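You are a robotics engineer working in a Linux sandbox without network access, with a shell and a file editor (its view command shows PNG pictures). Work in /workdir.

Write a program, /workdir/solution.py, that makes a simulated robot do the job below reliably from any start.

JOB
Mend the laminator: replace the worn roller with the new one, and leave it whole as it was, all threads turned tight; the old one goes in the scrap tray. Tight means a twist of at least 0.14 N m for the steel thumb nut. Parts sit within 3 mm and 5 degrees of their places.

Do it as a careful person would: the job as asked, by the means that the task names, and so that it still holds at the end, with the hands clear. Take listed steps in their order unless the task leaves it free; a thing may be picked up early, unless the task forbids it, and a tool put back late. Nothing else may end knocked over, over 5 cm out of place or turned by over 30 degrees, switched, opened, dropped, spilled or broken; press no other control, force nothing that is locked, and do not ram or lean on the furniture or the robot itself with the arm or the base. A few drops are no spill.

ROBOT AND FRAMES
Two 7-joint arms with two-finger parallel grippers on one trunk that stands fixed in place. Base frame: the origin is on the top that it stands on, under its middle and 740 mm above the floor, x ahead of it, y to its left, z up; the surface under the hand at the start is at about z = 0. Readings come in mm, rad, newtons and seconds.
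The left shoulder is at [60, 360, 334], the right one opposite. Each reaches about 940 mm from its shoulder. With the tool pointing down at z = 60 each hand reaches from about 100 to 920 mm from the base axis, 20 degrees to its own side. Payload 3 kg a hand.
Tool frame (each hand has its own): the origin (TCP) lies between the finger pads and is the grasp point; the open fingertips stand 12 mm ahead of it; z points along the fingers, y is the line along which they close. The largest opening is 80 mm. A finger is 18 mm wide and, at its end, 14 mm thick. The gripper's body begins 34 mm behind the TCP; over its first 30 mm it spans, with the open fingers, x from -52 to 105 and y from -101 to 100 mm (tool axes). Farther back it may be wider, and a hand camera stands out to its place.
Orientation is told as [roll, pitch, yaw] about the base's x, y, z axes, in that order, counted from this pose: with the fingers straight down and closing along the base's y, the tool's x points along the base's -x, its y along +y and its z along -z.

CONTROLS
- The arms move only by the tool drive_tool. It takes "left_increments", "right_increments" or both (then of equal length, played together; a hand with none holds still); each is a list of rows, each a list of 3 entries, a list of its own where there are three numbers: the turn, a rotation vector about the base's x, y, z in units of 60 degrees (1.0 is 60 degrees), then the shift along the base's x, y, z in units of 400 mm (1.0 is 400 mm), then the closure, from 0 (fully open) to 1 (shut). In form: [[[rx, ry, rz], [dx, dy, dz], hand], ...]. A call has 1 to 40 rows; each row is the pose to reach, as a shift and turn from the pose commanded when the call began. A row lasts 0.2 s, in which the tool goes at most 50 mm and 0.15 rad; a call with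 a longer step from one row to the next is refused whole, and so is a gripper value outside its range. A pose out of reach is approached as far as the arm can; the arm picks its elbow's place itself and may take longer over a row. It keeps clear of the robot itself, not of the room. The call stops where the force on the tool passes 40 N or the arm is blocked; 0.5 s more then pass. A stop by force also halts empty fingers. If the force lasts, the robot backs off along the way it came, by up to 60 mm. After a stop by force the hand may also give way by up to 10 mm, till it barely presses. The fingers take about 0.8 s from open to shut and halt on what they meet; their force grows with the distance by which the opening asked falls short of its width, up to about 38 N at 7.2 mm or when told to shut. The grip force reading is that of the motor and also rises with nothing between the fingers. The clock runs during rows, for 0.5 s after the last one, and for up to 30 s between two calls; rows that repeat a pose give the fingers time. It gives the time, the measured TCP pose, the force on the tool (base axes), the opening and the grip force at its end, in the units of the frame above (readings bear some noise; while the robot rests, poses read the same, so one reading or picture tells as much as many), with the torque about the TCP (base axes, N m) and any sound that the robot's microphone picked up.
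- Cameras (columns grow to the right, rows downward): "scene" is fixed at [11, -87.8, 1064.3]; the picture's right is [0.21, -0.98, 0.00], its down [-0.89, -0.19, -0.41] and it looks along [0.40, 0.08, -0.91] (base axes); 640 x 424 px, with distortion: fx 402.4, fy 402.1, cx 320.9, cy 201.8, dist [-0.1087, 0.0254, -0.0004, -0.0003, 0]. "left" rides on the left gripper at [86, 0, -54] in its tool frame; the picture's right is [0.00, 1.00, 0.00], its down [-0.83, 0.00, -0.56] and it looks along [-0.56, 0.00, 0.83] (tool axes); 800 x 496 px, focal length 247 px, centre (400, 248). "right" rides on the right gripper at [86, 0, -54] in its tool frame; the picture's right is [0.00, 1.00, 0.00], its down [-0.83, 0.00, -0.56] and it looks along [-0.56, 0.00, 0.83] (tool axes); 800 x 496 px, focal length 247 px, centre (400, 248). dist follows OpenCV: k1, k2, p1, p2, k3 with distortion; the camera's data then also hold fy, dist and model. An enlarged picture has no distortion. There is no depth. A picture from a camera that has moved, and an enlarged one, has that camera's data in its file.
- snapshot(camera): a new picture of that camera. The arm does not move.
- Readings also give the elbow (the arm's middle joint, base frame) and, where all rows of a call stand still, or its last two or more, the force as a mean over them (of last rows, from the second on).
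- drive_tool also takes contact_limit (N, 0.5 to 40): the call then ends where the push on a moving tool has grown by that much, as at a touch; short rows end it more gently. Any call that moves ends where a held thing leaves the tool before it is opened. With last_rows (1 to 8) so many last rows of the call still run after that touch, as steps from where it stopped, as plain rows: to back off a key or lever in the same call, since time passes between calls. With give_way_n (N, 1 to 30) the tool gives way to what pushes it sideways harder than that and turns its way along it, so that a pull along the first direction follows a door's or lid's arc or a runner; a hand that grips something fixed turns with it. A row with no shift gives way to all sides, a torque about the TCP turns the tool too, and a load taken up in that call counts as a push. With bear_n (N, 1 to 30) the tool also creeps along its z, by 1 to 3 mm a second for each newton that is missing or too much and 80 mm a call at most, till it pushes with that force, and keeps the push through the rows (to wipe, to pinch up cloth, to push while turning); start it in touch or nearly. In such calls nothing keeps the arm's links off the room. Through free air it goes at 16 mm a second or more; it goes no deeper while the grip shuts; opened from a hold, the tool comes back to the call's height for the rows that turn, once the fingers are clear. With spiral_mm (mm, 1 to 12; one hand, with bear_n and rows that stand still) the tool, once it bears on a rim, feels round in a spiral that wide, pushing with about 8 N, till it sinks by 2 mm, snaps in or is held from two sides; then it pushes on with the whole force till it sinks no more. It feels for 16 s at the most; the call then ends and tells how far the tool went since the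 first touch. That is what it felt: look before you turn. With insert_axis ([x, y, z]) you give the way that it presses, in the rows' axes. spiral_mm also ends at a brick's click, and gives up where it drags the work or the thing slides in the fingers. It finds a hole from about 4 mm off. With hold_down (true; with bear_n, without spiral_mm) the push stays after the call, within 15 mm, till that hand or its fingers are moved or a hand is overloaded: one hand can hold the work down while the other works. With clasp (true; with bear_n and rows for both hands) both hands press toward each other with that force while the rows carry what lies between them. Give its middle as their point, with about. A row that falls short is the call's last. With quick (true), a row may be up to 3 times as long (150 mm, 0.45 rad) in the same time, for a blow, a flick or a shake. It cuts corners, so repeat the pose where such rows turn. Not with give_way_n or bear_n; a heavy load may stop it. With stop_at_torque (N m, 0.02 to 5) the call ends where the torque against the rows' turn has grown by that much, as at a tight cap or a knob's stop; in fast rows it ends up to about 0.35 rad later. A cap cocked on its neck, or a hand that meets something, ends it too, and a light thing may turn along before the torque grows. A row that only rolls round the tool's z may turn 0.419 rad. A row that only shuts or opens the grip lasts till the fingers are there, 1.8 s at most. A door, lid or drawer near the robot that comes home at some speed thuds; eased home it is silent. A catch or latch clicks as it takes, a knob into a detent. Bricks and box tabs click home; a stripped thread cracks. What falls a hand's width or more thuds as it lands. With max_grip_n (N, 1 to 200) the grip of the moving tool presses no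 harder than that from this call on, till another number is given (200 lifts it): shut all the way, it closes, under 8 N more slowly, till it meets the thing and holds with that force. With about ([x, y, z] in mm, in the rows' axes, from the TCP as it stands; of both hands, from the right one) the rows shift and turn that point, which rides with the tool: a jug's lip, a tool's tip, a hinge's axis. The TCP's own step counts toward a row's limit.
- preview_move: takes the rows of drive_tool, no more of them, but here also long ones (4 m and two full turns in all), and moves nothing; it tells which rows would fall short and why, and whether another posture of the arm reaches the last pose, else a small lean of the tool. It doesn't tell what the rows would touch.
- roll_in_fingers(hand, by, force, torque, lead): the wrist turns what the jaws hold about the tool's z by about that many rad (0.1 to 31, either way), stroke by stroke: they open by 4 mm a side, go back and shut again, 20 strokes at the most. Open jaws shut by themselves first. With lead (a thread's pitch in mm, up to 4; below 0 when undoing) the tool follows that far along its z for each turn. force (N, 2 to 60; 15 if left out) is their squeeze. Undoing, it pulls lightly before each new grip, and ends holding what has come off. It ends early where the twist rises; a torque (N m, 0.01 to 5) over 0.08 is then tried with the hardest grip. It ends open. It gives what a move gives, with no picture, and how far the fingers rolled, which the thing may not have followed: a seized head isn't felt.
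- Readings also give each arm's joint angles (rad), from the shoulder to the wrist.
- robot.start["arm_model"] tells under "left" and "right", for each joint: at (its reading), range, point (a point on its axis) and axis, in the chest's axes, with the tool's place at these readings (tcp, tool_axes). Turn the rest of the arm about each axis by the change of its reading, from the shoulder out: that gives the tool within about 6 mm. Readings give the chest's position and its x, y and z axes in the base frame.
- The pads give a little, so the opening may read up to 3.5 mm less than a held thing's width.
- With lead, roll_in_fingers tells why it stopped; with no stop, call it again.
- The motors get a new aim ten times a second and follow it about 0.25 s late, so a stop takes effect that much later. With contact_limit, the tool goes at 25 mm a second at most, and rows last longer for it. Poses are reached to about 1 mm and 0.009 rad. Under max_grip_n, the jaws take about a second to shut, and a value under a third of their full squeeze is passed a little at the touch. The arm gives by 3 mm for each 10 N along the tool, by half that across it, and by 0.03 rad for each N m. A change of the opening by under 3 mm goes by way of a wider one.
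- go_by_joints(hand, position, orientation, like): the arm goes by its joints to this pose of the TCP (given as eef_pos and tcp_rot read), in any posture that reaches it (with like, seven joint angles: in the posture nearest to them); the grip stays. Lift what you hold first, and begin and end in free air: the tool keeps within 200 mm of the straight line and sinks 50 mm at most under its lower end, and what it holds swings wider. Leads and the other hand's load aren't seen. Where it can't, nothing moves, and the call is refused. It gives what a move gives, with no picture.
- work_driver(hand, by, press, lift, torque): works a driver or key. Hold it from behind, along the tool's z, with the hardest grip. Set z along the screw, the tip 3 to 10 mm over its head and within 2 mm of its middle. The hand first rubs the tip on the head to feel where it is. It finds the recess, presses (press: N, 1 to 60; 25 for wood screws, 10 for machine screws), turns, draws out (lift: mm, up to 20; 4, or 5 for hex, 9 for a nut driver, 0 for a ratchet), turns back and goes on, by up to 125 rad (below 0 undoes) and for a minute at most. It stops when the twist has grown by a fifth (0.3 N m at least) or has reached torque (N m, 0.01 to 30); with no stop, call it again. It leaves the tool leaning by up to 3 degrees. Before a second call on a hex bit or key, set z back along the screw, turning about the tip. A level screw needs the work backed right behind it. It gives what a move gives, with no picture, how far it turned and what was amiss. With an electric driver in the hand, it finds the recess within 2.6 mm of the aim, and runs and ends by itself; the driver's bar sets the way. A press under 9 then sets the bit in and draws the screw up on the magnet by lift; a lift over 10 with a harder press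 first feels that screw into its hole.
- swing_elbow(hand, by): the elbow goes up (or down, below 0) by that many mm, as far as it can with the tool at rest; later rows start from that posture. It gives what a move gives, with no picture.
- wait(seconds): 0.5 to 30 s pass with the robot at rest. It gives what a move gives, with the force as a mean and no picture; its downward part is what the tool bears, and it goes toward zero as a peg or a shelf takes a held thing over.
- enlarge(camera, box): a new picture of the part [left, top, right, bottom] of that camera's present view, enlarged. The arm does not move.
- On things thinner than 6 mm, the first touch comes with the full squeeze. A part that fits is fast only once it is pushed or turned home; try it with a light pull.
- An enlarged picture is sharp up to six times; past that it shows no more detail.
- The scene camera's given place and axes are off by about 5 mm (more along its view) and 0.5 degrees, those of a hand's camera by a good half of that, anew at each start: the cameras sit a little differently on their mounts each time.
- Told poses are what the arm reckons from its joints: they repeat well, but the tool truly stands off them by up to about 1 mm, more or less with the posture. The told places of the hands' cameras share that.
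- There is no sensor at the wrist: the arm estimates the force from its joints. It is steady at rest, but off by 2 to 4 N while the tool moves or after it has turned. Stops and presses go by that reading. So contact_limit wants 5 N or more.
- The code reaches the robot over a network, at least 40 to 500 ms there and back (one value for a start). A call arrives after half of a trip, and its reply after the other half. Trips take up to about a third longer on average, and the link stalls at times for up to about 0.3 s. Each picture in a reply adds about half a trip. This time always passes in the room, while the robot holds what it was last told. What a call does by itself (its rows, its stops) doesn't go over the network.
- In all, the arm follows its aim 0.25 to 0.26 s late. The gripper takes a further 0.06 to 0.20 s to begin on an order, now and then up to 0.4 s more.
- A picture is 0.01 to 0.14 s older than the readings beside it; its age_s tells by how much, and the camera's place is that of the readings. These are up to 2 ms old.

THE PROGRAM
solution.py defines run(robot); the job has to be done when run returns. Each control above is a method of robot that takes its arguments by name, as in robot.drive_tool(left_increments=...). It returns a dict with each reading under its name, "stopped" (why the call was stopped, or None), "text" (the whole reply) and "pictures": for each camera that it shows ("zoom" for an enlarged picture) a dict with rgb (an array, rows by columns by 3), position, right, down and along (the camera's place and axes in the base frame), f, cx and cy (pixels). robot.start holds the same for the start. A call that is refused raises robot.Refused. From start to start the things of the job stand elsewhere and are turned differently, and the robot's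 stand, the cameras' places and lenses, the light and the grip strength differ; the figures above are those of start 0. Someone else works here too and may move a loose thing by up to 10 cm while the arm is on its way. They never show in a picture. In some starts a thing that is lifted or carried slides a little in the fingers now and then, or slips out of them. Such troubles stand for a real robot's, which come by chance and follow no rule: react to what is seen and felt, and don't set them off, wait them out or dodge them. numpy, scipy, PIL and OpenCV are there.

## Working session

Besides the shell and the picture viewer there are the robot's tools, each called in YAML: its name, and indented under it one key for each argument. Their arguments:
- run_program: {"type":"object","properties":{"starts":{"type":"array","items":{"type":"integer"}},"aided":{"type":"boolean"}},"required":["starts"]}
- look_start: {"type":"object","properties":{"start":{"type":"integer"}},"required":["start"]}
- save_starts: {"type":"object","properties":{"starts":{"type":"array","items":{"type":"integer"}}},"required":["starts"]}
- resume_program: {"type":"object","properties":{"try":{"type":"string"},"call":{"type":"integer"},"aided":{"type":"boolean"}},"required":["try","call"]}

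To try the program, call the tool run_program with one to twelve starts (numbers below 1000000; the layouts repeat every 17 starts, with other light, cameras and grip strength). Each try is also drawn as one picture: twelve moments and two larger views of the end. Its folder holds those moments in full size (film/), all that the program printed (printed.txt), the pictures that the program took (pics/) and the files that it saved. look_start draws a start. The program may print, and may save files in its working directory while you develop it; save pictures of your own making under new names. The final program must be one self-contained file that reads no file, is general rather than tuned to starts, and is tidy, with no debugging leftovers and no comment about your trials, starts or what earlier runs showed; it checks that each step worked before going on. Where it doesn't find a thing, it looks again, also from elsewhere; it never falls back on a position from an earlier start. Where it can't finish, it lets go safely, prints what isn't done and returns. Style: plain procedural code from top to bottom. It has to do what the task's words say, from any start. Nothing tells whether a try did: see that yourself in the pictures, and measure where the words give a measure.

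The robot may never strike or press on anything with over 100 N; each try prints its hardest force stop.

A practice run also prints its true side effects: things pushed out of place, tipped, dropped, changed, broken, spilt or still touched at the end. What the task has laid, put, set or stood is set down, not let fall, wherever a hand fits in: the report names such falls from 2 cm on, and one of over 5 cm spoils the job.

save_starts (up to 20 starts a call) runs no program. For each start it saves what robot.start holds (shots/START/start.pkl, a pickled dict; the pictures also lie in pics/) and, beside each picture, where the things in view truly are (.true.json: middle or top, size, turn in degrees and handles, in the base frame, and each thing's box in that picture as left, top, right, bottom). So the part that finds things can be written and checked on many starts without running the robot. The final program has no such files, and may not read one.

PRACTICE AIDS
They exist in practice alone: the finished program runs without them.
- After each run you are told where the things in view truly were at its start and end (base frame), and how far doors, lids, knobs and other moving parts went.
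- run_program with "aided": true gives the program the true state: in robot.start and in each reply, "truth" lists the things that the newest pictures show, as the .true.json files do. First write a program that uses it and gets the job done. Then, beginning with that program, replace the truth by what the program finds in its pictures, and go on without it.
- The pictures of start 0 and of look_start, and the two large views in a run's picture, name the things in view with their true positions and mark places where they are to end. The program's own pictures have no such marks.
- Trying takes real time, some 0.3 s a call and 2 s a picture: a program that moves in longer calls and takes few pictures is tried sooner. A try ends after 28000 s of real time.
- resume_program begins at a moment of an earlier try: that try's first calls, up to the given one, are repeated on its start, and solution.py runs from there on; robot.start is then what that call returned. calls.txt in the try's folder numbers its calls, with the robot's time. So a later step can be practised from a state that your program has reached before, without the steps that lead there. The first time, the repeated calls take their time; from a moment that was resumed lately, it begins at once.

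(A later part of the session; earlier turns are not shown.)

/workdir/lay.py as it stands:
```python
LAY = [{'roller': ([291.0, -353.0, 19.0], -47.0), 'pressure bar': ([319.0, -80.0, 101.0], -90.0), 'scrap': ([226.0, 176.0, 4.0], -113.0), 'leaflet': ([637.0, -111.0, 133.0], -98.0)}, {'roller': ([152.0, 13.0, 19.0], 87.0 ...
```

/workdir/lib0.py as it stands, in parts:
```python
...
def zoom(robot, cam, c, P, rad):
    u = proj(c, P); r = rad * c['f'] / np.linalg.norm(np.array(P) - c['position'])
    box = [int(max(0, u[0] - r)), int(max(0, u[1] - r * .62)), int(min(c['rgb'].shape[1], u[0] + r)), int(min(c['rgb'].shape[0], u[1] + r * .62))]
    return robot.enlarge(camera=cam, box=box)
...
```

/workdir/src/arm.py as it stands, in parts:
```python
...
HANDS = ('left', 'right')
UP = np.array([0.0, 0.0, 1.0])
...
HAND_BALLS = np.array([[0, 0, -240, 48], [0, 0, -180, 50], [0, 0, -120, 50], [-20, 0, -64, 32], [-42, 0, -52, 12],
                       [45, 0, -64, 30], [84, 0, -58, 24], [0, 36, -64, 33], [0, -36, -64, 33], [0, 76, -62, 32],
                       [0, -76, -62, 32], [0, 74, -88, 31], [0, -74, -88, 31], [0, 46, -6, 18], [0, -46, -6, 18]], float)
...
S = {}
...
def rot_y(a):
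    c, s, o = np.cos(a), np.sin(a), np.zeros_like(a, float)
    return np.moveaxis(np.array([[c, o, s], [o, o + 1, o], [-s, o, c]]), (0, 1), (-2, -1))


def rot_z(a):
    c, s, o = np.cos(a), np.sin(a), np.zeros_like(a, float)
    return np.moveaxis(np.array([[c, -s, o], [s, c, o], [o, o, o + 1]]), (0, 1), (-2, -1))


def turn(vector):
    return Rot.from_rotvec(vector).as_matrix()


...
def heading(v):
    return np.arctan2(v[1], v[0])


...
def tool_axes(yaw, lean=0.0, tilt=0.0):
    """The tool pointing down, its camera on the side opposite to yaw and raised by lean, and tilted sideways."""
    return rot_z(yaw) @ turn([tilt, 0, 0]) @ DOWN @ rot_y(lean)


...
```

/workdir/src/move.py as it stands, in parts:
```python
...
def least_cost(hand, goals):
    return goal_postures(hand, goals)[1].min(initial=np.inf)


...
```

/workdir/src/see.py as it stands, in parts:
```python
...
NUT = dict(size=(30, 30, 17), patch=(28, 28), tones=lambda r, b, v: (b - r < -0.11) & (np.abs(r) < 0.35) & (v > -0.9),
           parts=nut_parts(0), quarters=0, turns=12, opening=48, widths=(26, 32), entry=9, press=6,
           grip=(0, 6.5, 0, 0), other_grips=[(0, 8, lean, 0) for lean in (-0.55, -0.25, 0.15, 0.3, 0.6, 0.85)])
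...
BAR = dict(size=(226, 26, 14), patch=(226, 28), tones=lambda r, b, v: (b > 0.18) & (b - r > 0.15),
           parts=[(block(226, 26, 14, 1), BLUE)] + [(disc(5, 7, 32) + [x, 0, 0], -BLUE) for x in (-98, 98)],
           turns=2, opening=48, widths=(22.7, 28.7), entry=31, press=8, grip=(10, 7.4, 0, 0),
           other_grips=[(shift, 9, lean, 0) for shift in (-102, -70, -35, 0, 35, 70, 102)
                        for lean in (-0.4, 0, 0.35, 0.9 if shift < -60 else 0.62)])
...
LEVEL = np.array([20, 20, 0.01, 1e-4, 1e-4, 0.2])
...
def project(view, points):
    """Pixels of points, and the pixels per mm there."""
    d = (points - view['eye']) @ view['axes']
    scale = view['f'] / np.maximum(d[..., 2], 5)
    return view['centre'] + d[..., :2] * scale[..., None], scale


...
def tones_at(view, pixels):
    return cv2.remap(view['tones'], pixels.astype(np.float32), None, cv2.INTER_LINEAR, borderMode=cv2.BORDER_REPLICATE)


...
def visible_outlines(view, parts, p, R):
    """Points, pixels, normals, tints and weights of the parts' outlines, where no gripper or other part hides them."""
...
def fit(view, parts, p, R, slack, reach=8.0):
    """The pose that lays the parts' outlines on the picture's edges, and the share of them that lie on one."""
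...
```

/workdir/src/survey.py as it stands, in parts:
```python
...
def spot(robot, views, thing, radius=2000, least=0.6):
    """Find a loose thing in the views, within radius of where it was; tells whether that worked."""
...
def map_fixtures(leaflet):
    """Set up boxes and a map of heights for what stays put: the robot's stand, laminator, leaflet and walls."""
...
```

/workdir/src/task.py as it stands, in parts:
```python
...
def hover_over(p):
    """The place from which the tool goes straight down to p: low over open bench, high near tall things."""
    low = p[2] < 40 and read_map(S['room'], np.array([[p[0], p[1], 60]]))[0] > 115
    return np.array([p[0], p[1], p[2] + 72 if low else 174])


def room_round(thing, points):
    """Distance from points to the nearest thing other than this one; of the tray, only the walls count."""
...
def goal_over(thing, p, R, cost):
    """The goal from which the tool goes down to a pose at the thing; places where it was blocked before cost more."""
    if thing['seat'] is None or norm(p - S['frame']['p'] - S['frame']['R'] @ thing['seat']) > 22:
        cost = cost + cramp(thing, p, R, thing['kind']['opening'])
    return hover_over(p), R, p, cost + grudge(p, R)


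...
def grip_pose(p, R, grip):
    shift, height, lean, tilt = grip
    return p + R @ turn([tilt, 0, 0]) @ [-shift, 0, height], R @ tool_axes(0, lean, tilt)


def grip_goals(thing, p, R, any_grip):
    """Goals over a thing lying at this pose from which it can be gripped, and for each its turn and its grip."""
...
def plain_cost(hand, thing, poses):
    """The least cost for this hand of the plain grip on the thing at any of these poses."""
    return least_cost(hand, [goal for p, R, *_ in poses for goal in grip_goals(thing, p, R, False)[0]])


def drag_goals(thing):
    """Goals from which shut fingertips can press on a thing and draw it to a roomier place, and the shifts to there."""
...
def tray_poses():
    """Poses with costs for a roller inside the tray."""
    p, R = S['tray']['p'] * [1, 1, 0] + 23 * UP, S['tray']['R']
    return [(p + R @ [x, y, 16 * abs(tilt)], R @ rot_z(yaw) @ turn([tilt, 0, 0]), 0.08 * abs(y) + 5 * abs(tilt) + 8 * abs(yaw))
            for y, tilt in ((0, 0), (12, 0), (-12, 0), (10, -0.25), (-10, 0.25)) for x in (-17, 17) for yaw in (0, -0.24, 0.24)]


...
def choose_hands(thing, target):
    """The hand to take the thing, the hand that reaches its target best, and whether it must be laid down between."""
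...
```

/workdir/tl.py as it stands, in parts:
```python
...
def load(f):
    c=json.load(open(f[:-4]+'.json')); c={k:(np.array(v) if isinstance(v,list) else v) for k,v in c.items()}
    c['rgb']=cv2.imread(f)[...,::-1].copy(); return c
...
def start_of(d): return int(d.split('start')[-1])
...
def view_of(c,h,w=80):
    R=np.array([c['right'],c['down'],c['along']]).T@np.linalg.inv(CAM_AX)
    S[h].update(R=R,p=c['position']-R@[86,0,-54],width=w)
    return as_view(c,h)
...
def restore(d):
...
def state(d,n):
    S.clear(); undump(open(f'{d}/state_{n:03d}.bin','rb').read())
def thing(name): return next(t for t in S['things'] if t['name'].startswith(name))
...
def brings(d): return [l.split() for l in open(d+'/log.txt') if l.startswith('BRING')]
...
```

```bash
cd /workdir; cat > seq.py <<'E'
import glob,os,json,sys,numpy as np
ab=dict(drive_tool='d',go_by_joints='g',snapshot='S',enlarge='e',wait='W',roll_in_fingers='R')
for d in sys.argv[1:]:
    o=''
    for l in (l.split() for l in open(d+'/calls.txt')):
        o+=ab[l[3]]+('[%s] '%l[0] if l[3]=='wait' else '')
    print(d,o)
    print(' '.join('%s%s'%(os.path.basename(f)[:5],tuple(int(a) for a in json.load(open(f[:-4]+'.json'))['position'])) if abs(json.load(open(f[:-4]+'.json'))['position'][2]-611)>8 else os.path.basename(f)[:5] for f in sorted(glob.glob(d+'/pics/*.png'))[40:] if 'zoom' not in f).replace(', ',','))
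E
python3 seq.py runs/039_start171 runs/039_start172 runs/039_start174; ls -d runs/03[3-6]*{103,120,137,104,121,138,106,123,140}
```

```text
runs/039_start171 dggdggSSSSSSeegggSggSggSggggSggggggSggSgggSggSgggSSeeSSgggddSdRSdRSdRSddddddddggSdddddSeW[89] gggSSgggddSdRSdRSdRdddgW[113] dddggSSeeggggSeddSdddgW[136] dddggggSSeeggggSeddSdddggggSdddddSeW[172] ggggSSegggSeddSdddgggW[194] dddgggSSeeW[205] SSgggdddddggSdddddSW[225] gggSSgggdddddW[239] gggSdddddSgggSSegggSddSdddW[266] dgSdddddSgggSSegggSddSdddW[292] dgSdddddSegggSSegggSddSdddW[319] dddgggSSegggSeddSdddW[340] gSdddddSgggSSegggSddSdddW[365] dgSdddddSgggSSegggSddSdddW[391] dgSdddddSgggSSegggSddSdddW[417] dgSdddddSgggSSegggSddSdddW[443] dgSdddddSgggW[456] 
150_l(205,-127,83) 154_l(205,-128,12) 167_l 168_r 176_l(207,-102,84) 180_l(206,-105,11) 188_l(282,-167,190) 195_l(282,-167,193) 202_l 203_r 208_l(390,-151,169) 213_l(389,-152,13) 227_l 228_r 232_l 233_r 245_r(456,-411,141) 251_r(455,-412,140) 256_l 257_r 271_l(417,276,159) 277_l(415,272,156) 281_l 282_r 288_l(416,281,159) 291_l(416,276,86) 298_l(416,275,158) 304_l(416,277,159) 308_l 309_r 314_l(417,281,159) 318_l(417,277,87) 325_l(416,277,159) 331_l(417,277,160) 336_l 337_r 342_l(418,280,159) 345_l(417,276,87) 357_l 358_r 363_l(531,395,239) 367_l(532,389,86) 373_l(579,462,158) 380_l(578,461,159) 384_l 385_r 390_l(444,390,159) 393_l(444,384,86) 400_l(444,386,158) 406_l(444,386,157) 410_l 411_r 417_l(443,391,159) 420_l(444,386,86) 427_l(444,385,158) 433_l(445,385,158) 437_l 438_r 443_l(444,388,159) 446_l(444,383,87) 454_l(445,384,159) 460_l(444,385,159) 464_l 465_r 470_l(444,390,158) 473_l(444,384,87) 480_l(444,384,159) 486_l(444,385,159)
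runs/039_start172 dggdggSSSSSSeegggSggSgggSggSggggggSggSggSggggSgggSSeeSSggggddSdRSdRSdRdddggggSdddddSeW[86] gggSSggggddSdRSdRSdRSddddddddgSdddddSeW[125] gggSSgggdddddgggSdddddSW[149] gggSSegggdddddggSSeSdddddSeW[177] gggSSegggggSeddSdddggggSddddddSW[209] ggSSegggSgSW[221] gggSSegggSgSW[234] gggSSegggSgSW[247] gggSSegggSgSW[260] gggSSegggSgSW[273] gggSSeggggSddSdddgggggggSdddddSW[305] ggggSSegggSddSdddW[323] dddgggSSegggSddSdddggggSddddddSW[355] gggSSegggSeddSdddgggSddddSdRSdRSdRdW[391] dW[393] dddSW[398] gggSSeggggSeddSdddgSddddSdRSdRSdRdW[433] dW[435] dddSW[440] gggSSeW[447] 
156_l 157_r 170_r(523,-456,140) 176_r(523,-456,141) 181_l 182_r 195_l 196_r(310,173,239) 198_r(310,173,239) 204_r(308,174,238) 211_l 212_r 219_l(171,10,239) 223_l(168,10,87) 232_l(319,48,238) 239_l(320,50,236) 243_l 244_r 249_r(525,-451,140) 252_r(585,-492,140) 257_l 258_r 263_r(525,-452,141) 266_r(572,-485,141) 271_l 272_r 277_r(525,-452,140) 279_r(575,-487,140) 285_l 286_r 291_r(525,-451,141) 293_r(583,-491,141) 298_l 299_r 305_r(525,-452,141) 307_r(581,-490,140) 312_l 313_r 320_l(294,-320,104) 323_l(291,-322,32) 334_l(476,454,104) 340_l(476,453,104) 346_l 347_r 353_l(541,417,140) 356_l(540,415,68) 367_l 368_r 373_l(540,416,140) 376_l(539,414,68) 385_l(318,66,227) 392_l(318,66,225) 397_l 398_r 403_r(429,-341,141) 407_r(429,-340,69) 414_r(234,69,228) 420_r(233,68,185) 424_r(254,124,183) 428_r(254,124,179) 438_r(266,1,228) 443_l 444_r 451_l(245,-172,227) 455_l(244,-171,68) 460_l(275,-52,228) 465_l(275,-52,184) 469_l(288,-208,180) 472_l(288,-208,177) 483_l(384,-182,227) 488_l 489_r
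runs/039_start174 dggdggSSSSSSeegggSggSggSggggSggggggSggSgggSggSgggSSeeSSggggddSdRSdRSdRdddgggSdddddSeW[85] gggSSggggddSdRSdRSdRSddddddddggggSdddddSeW[127] gggSSgggdddddggggSdddddSW[152] gggSSggdddddggggggSSSdddddSW[180] gggggggSSeggggSddSdddggggSddddddSW[214] ggSSegggSddSdddggggSddddddSW[242] gggSSegggSeddSdddgggSddddSdRSdRSdRdW[278] dW[280] dddSW[285] gggSSegggSeddSdddgW[304] dddgggSSeeggSeddSdddggSdddddSeW[335] ggSSeggggSeddSdddggggW[357] dddgggSSeegggSeddSdddggSdddddSeW[389] gggSSeggggSeeddSdddgSdddddSeeeW[420] gggggSSeegggSeeeeeddSdddgggW[448] dddggSSeeggSegSeddW[467] ddggSSeW[475] SSeW[479] SSeW[483] SSeW[487] SSeW[491] W[492] 
155_l 156_r 170_l(408,343,139) 176_l(407,344,139) 181_l 182_r 198_l(161,217,162) 199_r 200_l(161,217,163) 206_l(164,218,162) 216_l 217_r 223_l(155,-248,159) 226_l(153,-251,86) 234_l(269,-102,239) 242_l(269,-102,239) 246_l 247_r 252_l(409,344,139) 255_l(407,343,67) 263_l(268,-84,227) 271_l(267,-82,225) 276_l 277_r 282_l(370,193,140) 286_l(369,192,67) 294_l(225,-6,227) 299_l(225,-8,184) 303_l(238,-163,179) 307_l(237,-162,176) 317_l(340,-131,227) 322_l 323_r 328_l(491,225,140) 333_l(489,223,68) 345_l 346_r 351_l(634,242,169) 355_l(633,240,12) 362_l(510,269,190) 368_l(510,269,191) 373_l 374_r 380_r(455,182,86) 384_r(448,185,13) 399_l 400_r 407_r(416,218,170) 411_r(413,216,13) 417_r(369,158,190) 423_r(368,160,191) 429_l 430_r 437_r(460,129,121) 442_r(457,125,48) 447_r(459,119,121) 453_r(459,118,120) 463_l 464_r 471_l(492,148,84) 479_l(496,151,13) 492_l 493_r 498_r(240,-21,242) 501_r(236,-33,243) 511_l 512_r 515_l 516_r 519_l 520_r 523_l 524_r 527_l 528_r
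runs/033_start120
runs/033_start121
runs/033_start123
runs/035_start120
runs/035_start121
runs/035_start123
runs/036_start137
runs/036_start138
runs/036_start140ls: cannot access 'runs/03[3-6]*103': No such file or directory
ls: cannot access 'runs/03[3-6]*104': No such file or directory
ls: cannot access 'runs/03[3-6]*106': No such file or directory
```

View /workdir/runs/039_start174/film.png

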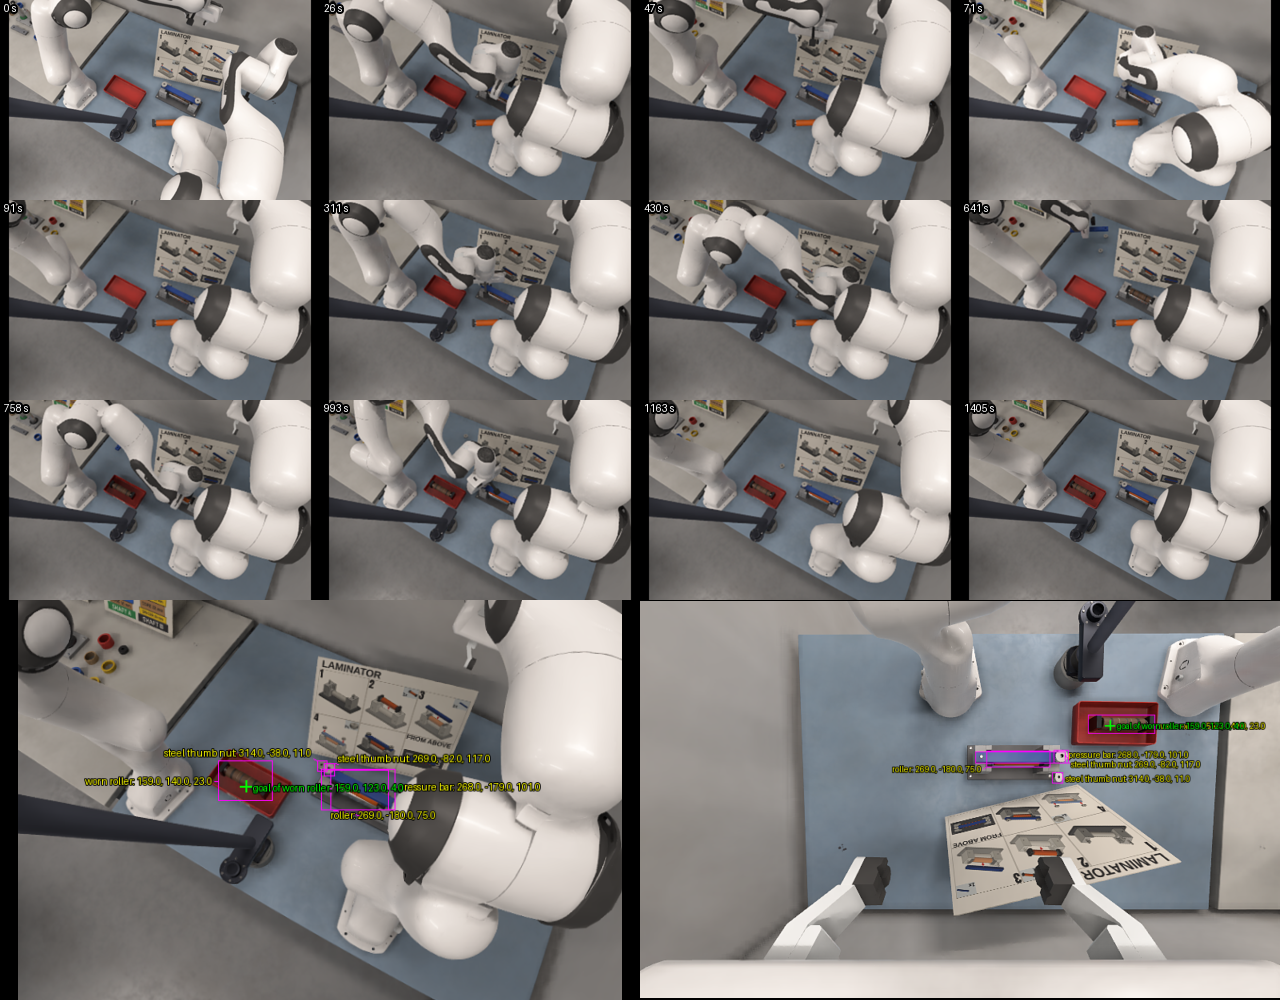

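```bash
cd /workdir; cat > t59.py <<'E'
from tl import *
def log(*a): print('    ',*a)
for d in ('runs/036_start137','runs/035_start120'):
    b=brings(d); n=[int(x[1]) for x in b if x[2]=='worn'][0]; state(d,n)
    c0,yaw=LAY[start_of(d)%17]['leaflet']; R=rot_z(rad(yaw+90)); map_fixtures((A(*c0)*[1,1,0]-96.5*R[:,0],R))
    t=thing('worn'); print(d,S['tray']['p'].round(1),np.degrees(heading(S['tray']['R'][:,0])))
    print(choose_hands(t,'tray'))
    for h in HANDS:
        print(h,[round(float(plain_cost(h,t,[q])),0) for q in tray_poses()])
    print([l.strip()[:150] for l in open(d+'/log.txt') if l.startswith(('STEP worn','NOWAY'))])
E
python3 t59.py; python3 - <<'E'
import cv2,numpy as np,glob,os
d='runs/039_start174/pics/'
print([os.path.basename(f) for f in sorted(glob.glob(d+'*.png'))[-24:]])
fs=sorted(glob.glob(d+'49[4-9]*.png')+glob.glob(d+'50*.png'))[:6]+sorted(glob.glob(d+'*zoom.png'))[-1:]
ims=[]
for f in fs[-6:]:
    im=cv2.resize(cv2.imread(f),(600,372)); cv2.putText(im,os.path.basename(f),(5,20),0,.7,(0,255,255),2); ims.append(im)
cv2.imwrite('m.png',np.vstack([np.hstack(ims[k:k+2]) for k in (0,2,4)]))
E
```

```text
runs/036_start137 [233.4 291.6  17.5] 60.95709680857532
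('left', 'left', False)
left [inf, inf, inf, inf, inf, inf, inf, inf, inf, inf, inf, inf, inf, inf, inf, inf, inf, inf, inf, inf, inf, inf, inf, inf, inf, inf, inf, inf, inf, inf]
right [inf, inf, inf, inf, inf, inf, inf, inf, inf, inf, inf, inf, inf, inf, inf, inf, inf, inf, inf, inf, inf, inf, inf, inf, inf, inf, inf, inf, inf, inf]
['STEP worn roller tray [1.22 0.64] [inf inf] left']
runs/035_start120 [235.6 293.5  17.5] 61.55183620962276
('right', 'right', False)
left [inf, inf, inf, inf, 20.0, inf, inf, inf, inf, inf, inf, inf, inf, inf, inf, inf, inf, inf, inf, inf, inf, inf, inf, inf, inf, inf, inf, inf, inf, inf]
right [inf, inf, inf, inf, 11.0, inf, inf, inf, inf, inf, inf, inf, inf, inf, inf, inf, inf, inf, inf, inf, inf, inf, inf, inf, inf, inf, inf, inf, inf, inf]
['STEP worn roller tray [1.37 0.64] [19.5  11.43] right']
['479_left.png', '492_left.png', '493_right.png', '494_zoom.png', '495_zoom.png', '498_right.png', '499_zoom.png', '501_right.png', '502_zoom.png', '511_left.png', '512_right.png', '513_zoom.png', '515_left.png', '516_right.png', '517_zoom.png', '519_left.png', '520_right.png', '521_zoom.png', '523_left.png', '524_right.png', '525_zoom.png', '527_left.png', '528_right.png', '529_zoom.png']
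```

View /workdir/m.png

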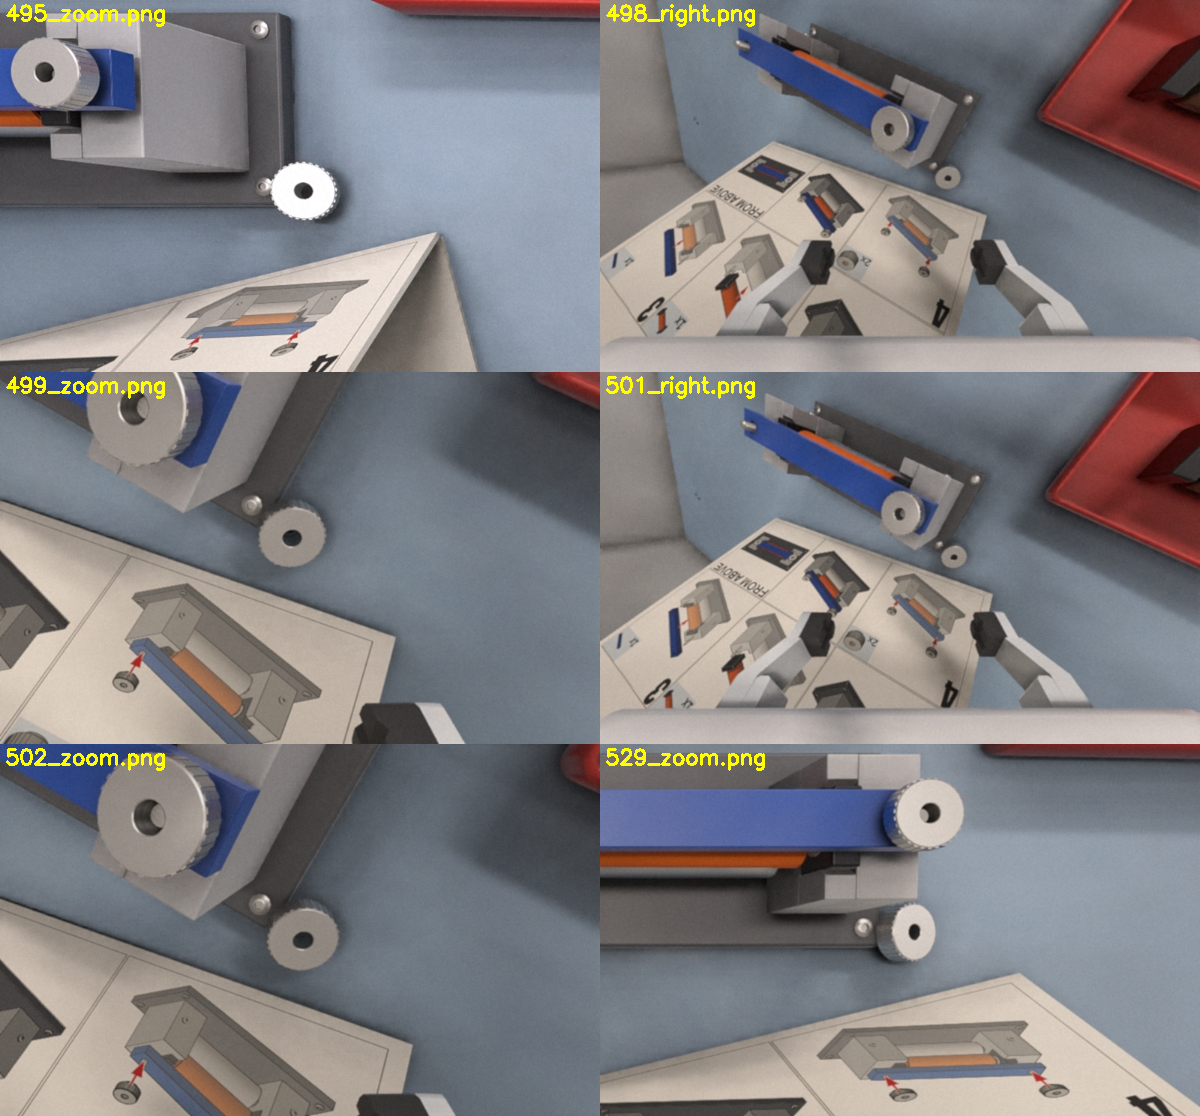

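```bash
cd /workdir; cat > t60.py <<'E'
from tl import *
d='runs/036_start137'
b=brings(d); n=[int(x[1]) for x in b if x[2]=='worn'][0]; state(d,n)
c0,yaw=LAY[start_of(d)%17]['leaflet']; R=rot_z(rad(yaw+90)); map_fixtures((A(*c0)*[1,1,0]-96.5*R[:,0],R))
t=thing('worn'); p0,R0=S['tray']['p']*[1,1,0]+23*UP,S['tray']['R']
def brk(x,y,tilt,yaw,k):
    p,R=p0+R0@[x,y,16*abs(tilt)],R0@rot_z(yaw)@turn([tilt,0,0])
    tcp,ax=grip_pose(p,R@rot_z(k*np.pi),t['kind']['grip'])
    own=np.r_[HAND_BALLS[:-2],[[0, s*(25+yy),z,r] for yy,z,r in ((7,3,9),(17,-20,15)) for s in (-1,1)]]
    g=room_round(t,tcp+own[:,:3]@ax.T)-own[:,3]
    goal=goal_over(t,tcp,ax,14*abs(ax[2,1]))
    return 'body %.0f(%d) fing %.0f cramp %.0f'%(g[:-4].min(),g[:-4].argmin(),g[-4:].min(),goal[3]),[round(float(least_cost(h,[goal[:3]+(0,)])),0) for h in HANDS]
for x,y,tilt,yaw in [(17,0,0,0),(17,0,0,-.24),(17,0,0,.24),(17,-12,0,-.24),(17,-12,0,0),(25,-12,0,-.24),(17,10,-.25,-.24),(17,-10,.25,-.24),(17,-10,.25,0),(17,0,.25,-.24),(17,0,.45,-.24),(17,0,.45,0),(17,10,.45,0),(22,0,0,-.4),(22,0,.25,-.4),(-17,0,.25,-.24)]:
    print(x,y,tilt,yaw,[brk(x,y,tilt,yaw,k) for k in (0,1)])
E
python3 t60.py
```

```text
17 0 0 0 [('body 19(9) fing 6 cramp 2', [inf, inf]), ('body 11(10) fing 6 cramp 4', [inf, inf])]
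17 0 0 -0.24 [('body 22(9) fing 6 cramp 1', [inf, inf]), ('body 20(10) fing 6 cramp 1', [inf, inf])]
17 0 0 0.24 [('body 11(9) fing 6 cramp 3', [inf, inf]), ('body 6(10) fing 6 cramp 7', [inf, inf])]
17 -12 0 -0.24 [('body 20(9) fing -2 cramp 40', [16.0, 8.0]), ('body 21(10) fing -2 cramp 37', [inf, inf])]
17 -12 0 0 [('body 21(9) fing -3 cramp 40', [inf, inf]), ('body 21(10) fing -3 cramp 40', [inf, inf])]
25 -12 0 -0.24 [('body 20(9) fing -2 cramp 40', [15.0, 8.0]), ('body 21(10) fing -2 cramp 37', [26.0, 8.0])]
17 10 -0.25 -0.24 [('body 13(9) fing -8 cramp 44', [inf, inf]), ('body -9(0) fing -9 cramp inf', [inf, inf])]
17 -10 0.25 -0.24 [('body 14(8) fing -9 cramp 44', [inf, 4.0]), ('body 14(7) fing -8 cramp 44', [16.0, 5.0])]
17 -10 0.25 0 [('body 14(8) fing -10 cramp 44', [inf, 6.0]), ('body 14(7) fing -10 cramp 44', [19.0, 6.0])]
17 0 0.25 -0.24 [('body 14(10) fing -0 cramp 31', [20.0, 6.0]), ('body 11(9) fing 1 cramp 24', [19.0, 7.0])]
17 0 0.45 -0.24 [('body 6(8) fing -2 cramp 52', [inf, 3.0]), ('body 5(9) fing -1 cramp 43', [inf, 4.0])]
17 0 0.45 0 [('body 6(8) fing -3 cramp 52', [inf, 5.0]), ('body 6(7) fing -3 cramp 52', [inf, 5.0])]
17 10 0.45 0 [('body 1(10) fing 7 cramp 18', [inf, 7.0]), ('body 1(9) fing 7 cramp 18', [inf, 8.0])]
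22 0 0 -0.4 [('body 21(9) fing 8 cramp 0', [17.0, 8.0]), ('body 21(9) fing 8 cramp 0', [inf, inf])]
22 0 0.25 -0.4 [('body 12(10) fing 2 cramp 21', [19.0, 4.0]), ('body 8(9) fing 4 cramp 14', [16.0, 6.0])]
-17 0 0.25 -0.24 [('body 8(10) fing -0 cramp 34', [inf, 8.0]), ('body -8(11) fing 1 cramp inf', [inf, inf])]
```

```bash
cd /workdir; cat > t61.py <<'E'
from tl import *
d='runs/036_start140'
b=brings(d); n=[int(x[1]) for x in b if x[2]=='second'][-1]; state(d,n)
t=thing('second'); D='runs/039_start174'
print([(f['p'].round(),f['kind']['size']) for f in S['fixtures']][-1],S['frame']['p'],LAY[4]['leaflet'])
def log(*a): print('   ',*a)
class Fake:
    def enlarge(self,camera,box): return dict(pictures=dict(zoom=load(f'{D}/pics/{self.z}_zoom.png')))
f=Fake(); S['blocked']=[]
for h in HANDS: S[h]['mishaps']=0
open(D+'/log.txt','a').close(); keep={h:dict(S[h]) for h in HANDS}; restore(D); cal={h:{k:S[h][k] for k in ('mount','bench_tones')} for h in HANDS}
t.update(p=A(314,-38,9),seated=False,kind=NUT)
for names,z in ((['501_right'],502),(['527_left'],529)):
    f.z=z; vs=[view_of(load(f'{D}/pics/{n}.png'),n.split('_')[1]) for n in names]
    print(names,spot(f,vs,t,130),t['kind']['quarters'],t['p'].round(1),np.degrees(heading(t['R'][:,0])).round(),t['R'][2,0])
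    for h in HANDS: S[h].update(keep[h]); S[h].update(cal[h])
    g,u=grip_goals(t,t['p'],t['R'],True); print('grips',len(g),[least_cost(h,g) for h in HANDS],sorted((round(float(a[3])),round(np.degrees(b[0])),b[1]) for a,b in zip(g,u))[:6])
    g,sh=drag_goals(t); print('drags',len(g),[least_cost(h,g) for h in HANDS],[(round(float(a[3]),1),np.round(a[1][:,2],2),s.round()) for a,s in zip(g[:4],sh)])
    print('room',room_round(t,t['p']))
E
python3 t61.py
```

```text
(array([ 491., -150.,  113.]), (310, 428, 84)) [ 268.5  -179.71  101.  ] ([479.0, -152.0, 133.0], -76.0)
['501_right'] True 0 [313.2 -37.6  12.3] -85.0 0.3549988647037517
grips 0 [np.float64(inf), np.float64(inf)] []
drags 0 [np.float64(inf), np.float64(inf)] []
room 8.742268130610146
['527_left'] True 0 [315.4 -34.2   8.7] -85.0 0.3549950069242142
grips 0 [np.float64(inf), np.float64(inf)] []
drags 0 [np.float64(inf), np.float64(inf)] []
room 11.906192267760701
```

```bash
cd /workdir; cat > t62.py <<'E'
from tl import *
d='runs/036_start140'
b=brings(d); n=[int(x[1]) for x in b if x[2]=='second'][-1]; state(d,n)
t=thing('second'); S['blocked']=[]; t.update(p=A(314,-38,11),seated=False,kind=NUT,R=rot_z(rad(-85))@rot_y(-0.35))
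def gaps(p,R,opening):
    own=np.r_[HAND_BALLS[:-2],[[0, s*(opening/2+yy),z,r] for yy,z,r in ((7,3,9),(17,-20,15)) for s in (-1,1)]]
    P=p+own[:,:3]@R.T; g=room_round(t,P)-own[:,3]; g[:-4]=np.minimum(g[:-4],P[:-4,2]-own[:-4,3])
    return g[:-4].min(),g[-4:].min()
for name,opening in (('drag',0),('grip',48)):
    out=[]
    for yaw,lean,tilt in product(np.arange(24)*np.pi/12,(-0.5,-0.25,0,0.25,0.5,0.75),(-0.35,-0.2,0,0.2,0.35)):
        R=S['frame']['R']@tool_axes(yaw,lean,tilt)
        p=t['p']+8.5*UP-R@[-9*np.sign(lean),0,12] if not opening else t['p']+8*UP
        bg,fg=gaps(p,R,opening)
        if bg>-3: out.append((round(bg),round(fg),round(np.degrees(yaw)),lean,tilt,[round(float(least_cost(h,[(hover_over(p),R,p,0)])),0) for h in HANDS]))
    print(name,len(out)); print(*sorted(out,reverse=True)[:14],sep='\n')
print([(np.round(f['p']),f['kind']['size']) for f in S['fixtures'][4:]])
E
python3 t62.py
```

```text
drag 10
(3, 12, 285, 0.25, -0.35, [5.0, 2.0])
(1, 13, 300, 0.25, -0.35, [10.0, 3.0])
(0, 12, 270, 0.25, -0.35, [6.0, 2.0])
(-1, 14, 315, 0.5, -0.35, [8.0, 1.0])
(-1, 12, 30, 0.75, -0.2, [12.0, 3.0])
(-2, 15, 300, 0.5, -0.35, [7.0, 1.0])
(-2, 14, 300, 0.5, -0.2, [3.0, 1.0])
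(-2, 10, 195, -0.5, 0.35, [9.0, 6.0])
(-3, 10, 150, -0.25, 0.35, [8.0, 2.0])
(-3, 8, 285, 0.25, -0.2, [7.0, 2.0])
grip 3
(-1, 3, 285, 0.25, -0.2, [5.0, 3.0])
(-1, -9, 195, -0.5, 0.35, [10.0, 10.0])
(-2, 8, 285, 0.25, -0.35, [10.0, 2.0])
[(array([ 269., -180.,    5.]), (268, 104, 10)), (array([ 269., -180.,   28.]), (134, 34, 57)), (array([ 268., -269.,   45.]), (46, 68, 90)), (array([269., -90.,  45.]), (46, 68, 90)), (array([ 268., -278.,   60.]), (8, 8, 121)), (array([269., -82.,  60.]), (8, 8, 121)), (array([ 491., -150.,  113.]), (310, 428, 84))]
```

```bash
cd /workdir; python3 - <<'E'
import cv2,numpy as np,glob,os
d='runs/039_start172/pics/'
ims=[]
for n in ('176_right','245_zoom','249_right','252_right'):
    im=cv2.resize(cv2.imread(d+n+'.png'),(640,397)); cv2.putText(im,n,(5,20),0,.7,(0,255,255),2); ims.append(im)
cv2.imwrite('m.png',np.vstack([np.hstack(ims[k:k+2]) for k in (0,2)]))
E
cat > t63.py <<'E'
from tl import *
d='runs/036_start138'; D='runs/039_start172'
b=brings(d); n=[int(x[1]) for x in b if x[2]=='bar'][-1]; state(d,n); t=thing('bar')
def log(*a): print('   ',*a)
class Fake:
    def enlarge(self,camera,box): return dict(pictures=dict(zoom=load(f'{D}/pics/{self.z}_zoom.png')))
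f=Fake(); open(D+'/log.txt','a').close(); restore(D)
for o in S['things']:
    if 'nut' in o['name']: o['p']=A(400,300,8)
t.update(p=A(600,-400,7))
for names,z,r in ((['243_left','244_right'],245,2000),(['249_right'],0,130),(['252_right'],0,130)):
    f.z=z; vs=[view_of(load(f'{D}/pics/{n}.png'),n.split('_')[1]) for n in names]
    print(names,spot(f,vs,t,r),t['p'].round(1),np.degrees(heading(t['R'][:,0])).round(),t['R'][2,0])
E
python3 t63.py
```

```text
['243_left', '244_right'] True [ 441.3 -405.9    7. ] 150.0 2.617012755174648e-05
['249_right'] True [ 501.5 -443.7    7. ] 150.0 4.049349078436552e-06
['252_right'] False [ 501.5 -443.7    7. ] 150.0 4.049349078436552e-06
```

View /workdir/m.png

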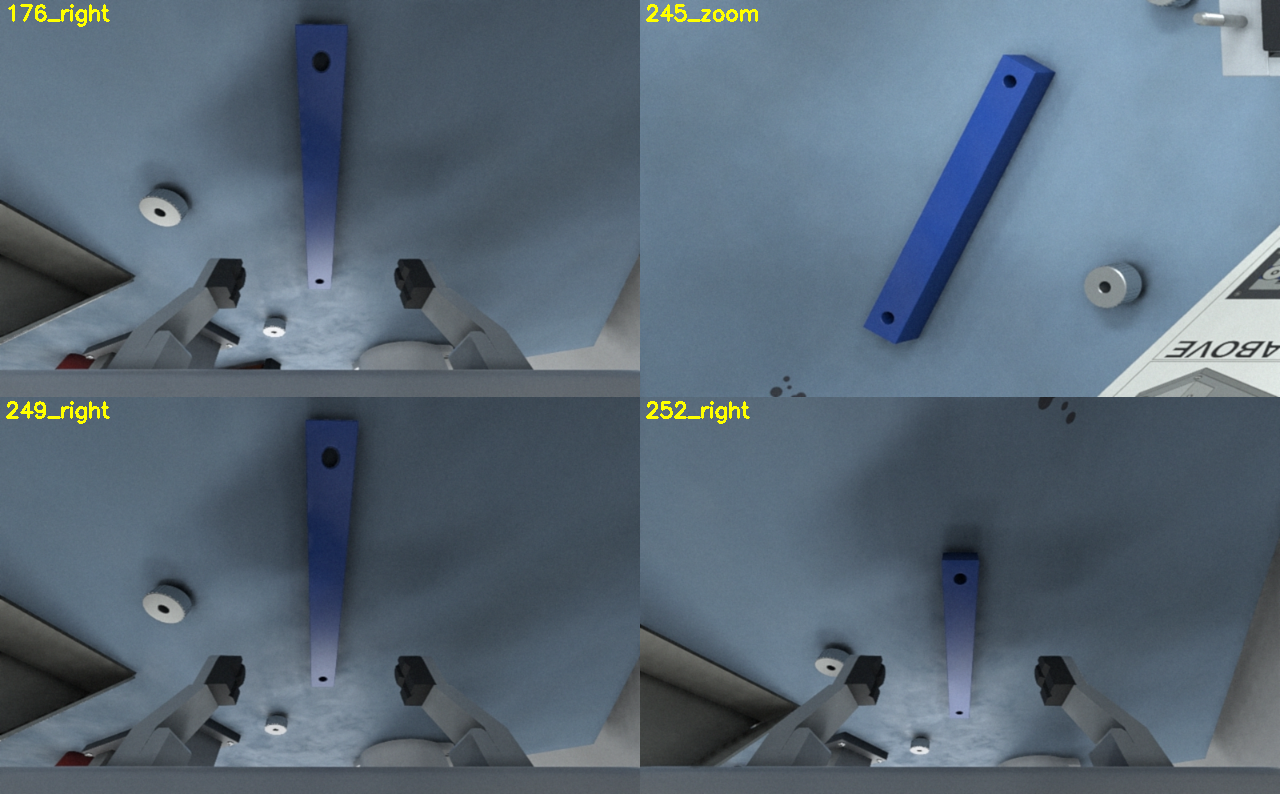

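```bash
cd /workdir; cat >> t63.py <<'E'
P,R=A(441.3,-405.9,7),rot_z(rad(150))
for n in ('176_right','249_right','252_right','263_right'):
    v=view_of(load(f'{D}/pics/{n}.png'),'right')
    o=[]
    for s in (-105,-70,-35,0,35,70):
        p,_,sup=fit(v,BAR['parts'],P+s*R[:,0],R,LEVEL,12); o.append('%d>%.0f:%.2f(%d)'%(s,(p-P)@R[:,0],sup,len(visible_outlines(v,BAR['parts'],p,R)[0])))
    print(n,*o)
v=view_of(load(f'{D}/pics/249_right.png'),'right')
for s in np.arange(-100,101,25): print(s,tones_at(v,project(v,(P+s*R[:,0]+7*UP)[None,None])[0])[0,0].round(2),tones_at(v,project(v,(P+s*R[:,0]+25*R[:,1]-7*UP)[None,None])[0])[0,0].round(2))
E
python3 t63.py
```

```text
['243_left', '244_right'] True [ 441.3 -405.9    7. ] 150.0 2.617012755174648e-05
['249_right'] True [ 501.5 -443.7    7. ] 150.0 4.049349078436552e-06
['252_right'] False [ 501.5 -443.7    7. ] 150.0 4.049349078436552e-06
176_right -105>-96:0.68(154) -70>-66:0.70(178) -35>-31:0.62(206) 0>-1:0.58(268) 35>18:0.42(278) 70>46:0.37(278)
249_right -105>-98:0.67(153) -70>-68:0.71(176) -35>-33:0.65(204) 0>-1:0.59(268) 35>18:0.42(278) 70>46:0.37(278)
252_right -105>-95:0.41(230) -70>-60:0.38(268) -35>-26:0.38(278) 0>-0:0.43(278) 35>8:0.38(278) 70>28:0.29(278)
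263_right -105>-95:0.67(157) -70>-62:0.73(182) -35>-33:0.64(206) 0>-1:0.61(268) 35>18:0.43(278) 70>45:0.37(278)
-100 [-0.01  0.01 -1.48] [-0.    0.   -0.53]
-75 [-0.07  0.38 -0.62] [-0.01  0.02 -0.56]
-50 [-0.21  0.47 -0.79] [-0.02  0.01 -0.58]
-25 [-0.17  0.42 -0.63] [-0.02  0.02 -0.61]
0 [-0.03  0.28 -0.43] [ 0.   -0.   -0.52]
25 [ 0.04  0.18 -0.21] [ 0.01 -0.   -0.38]
50 [0.07 0.07 0.08] [ 0.03 -0.01 -0.25]
75 [0.07 0.04 0.23] [ 0.02  0.   -0.22]
100 [ 0.08  0.16 -0.78] [-0.   -0.   -0.13]
```

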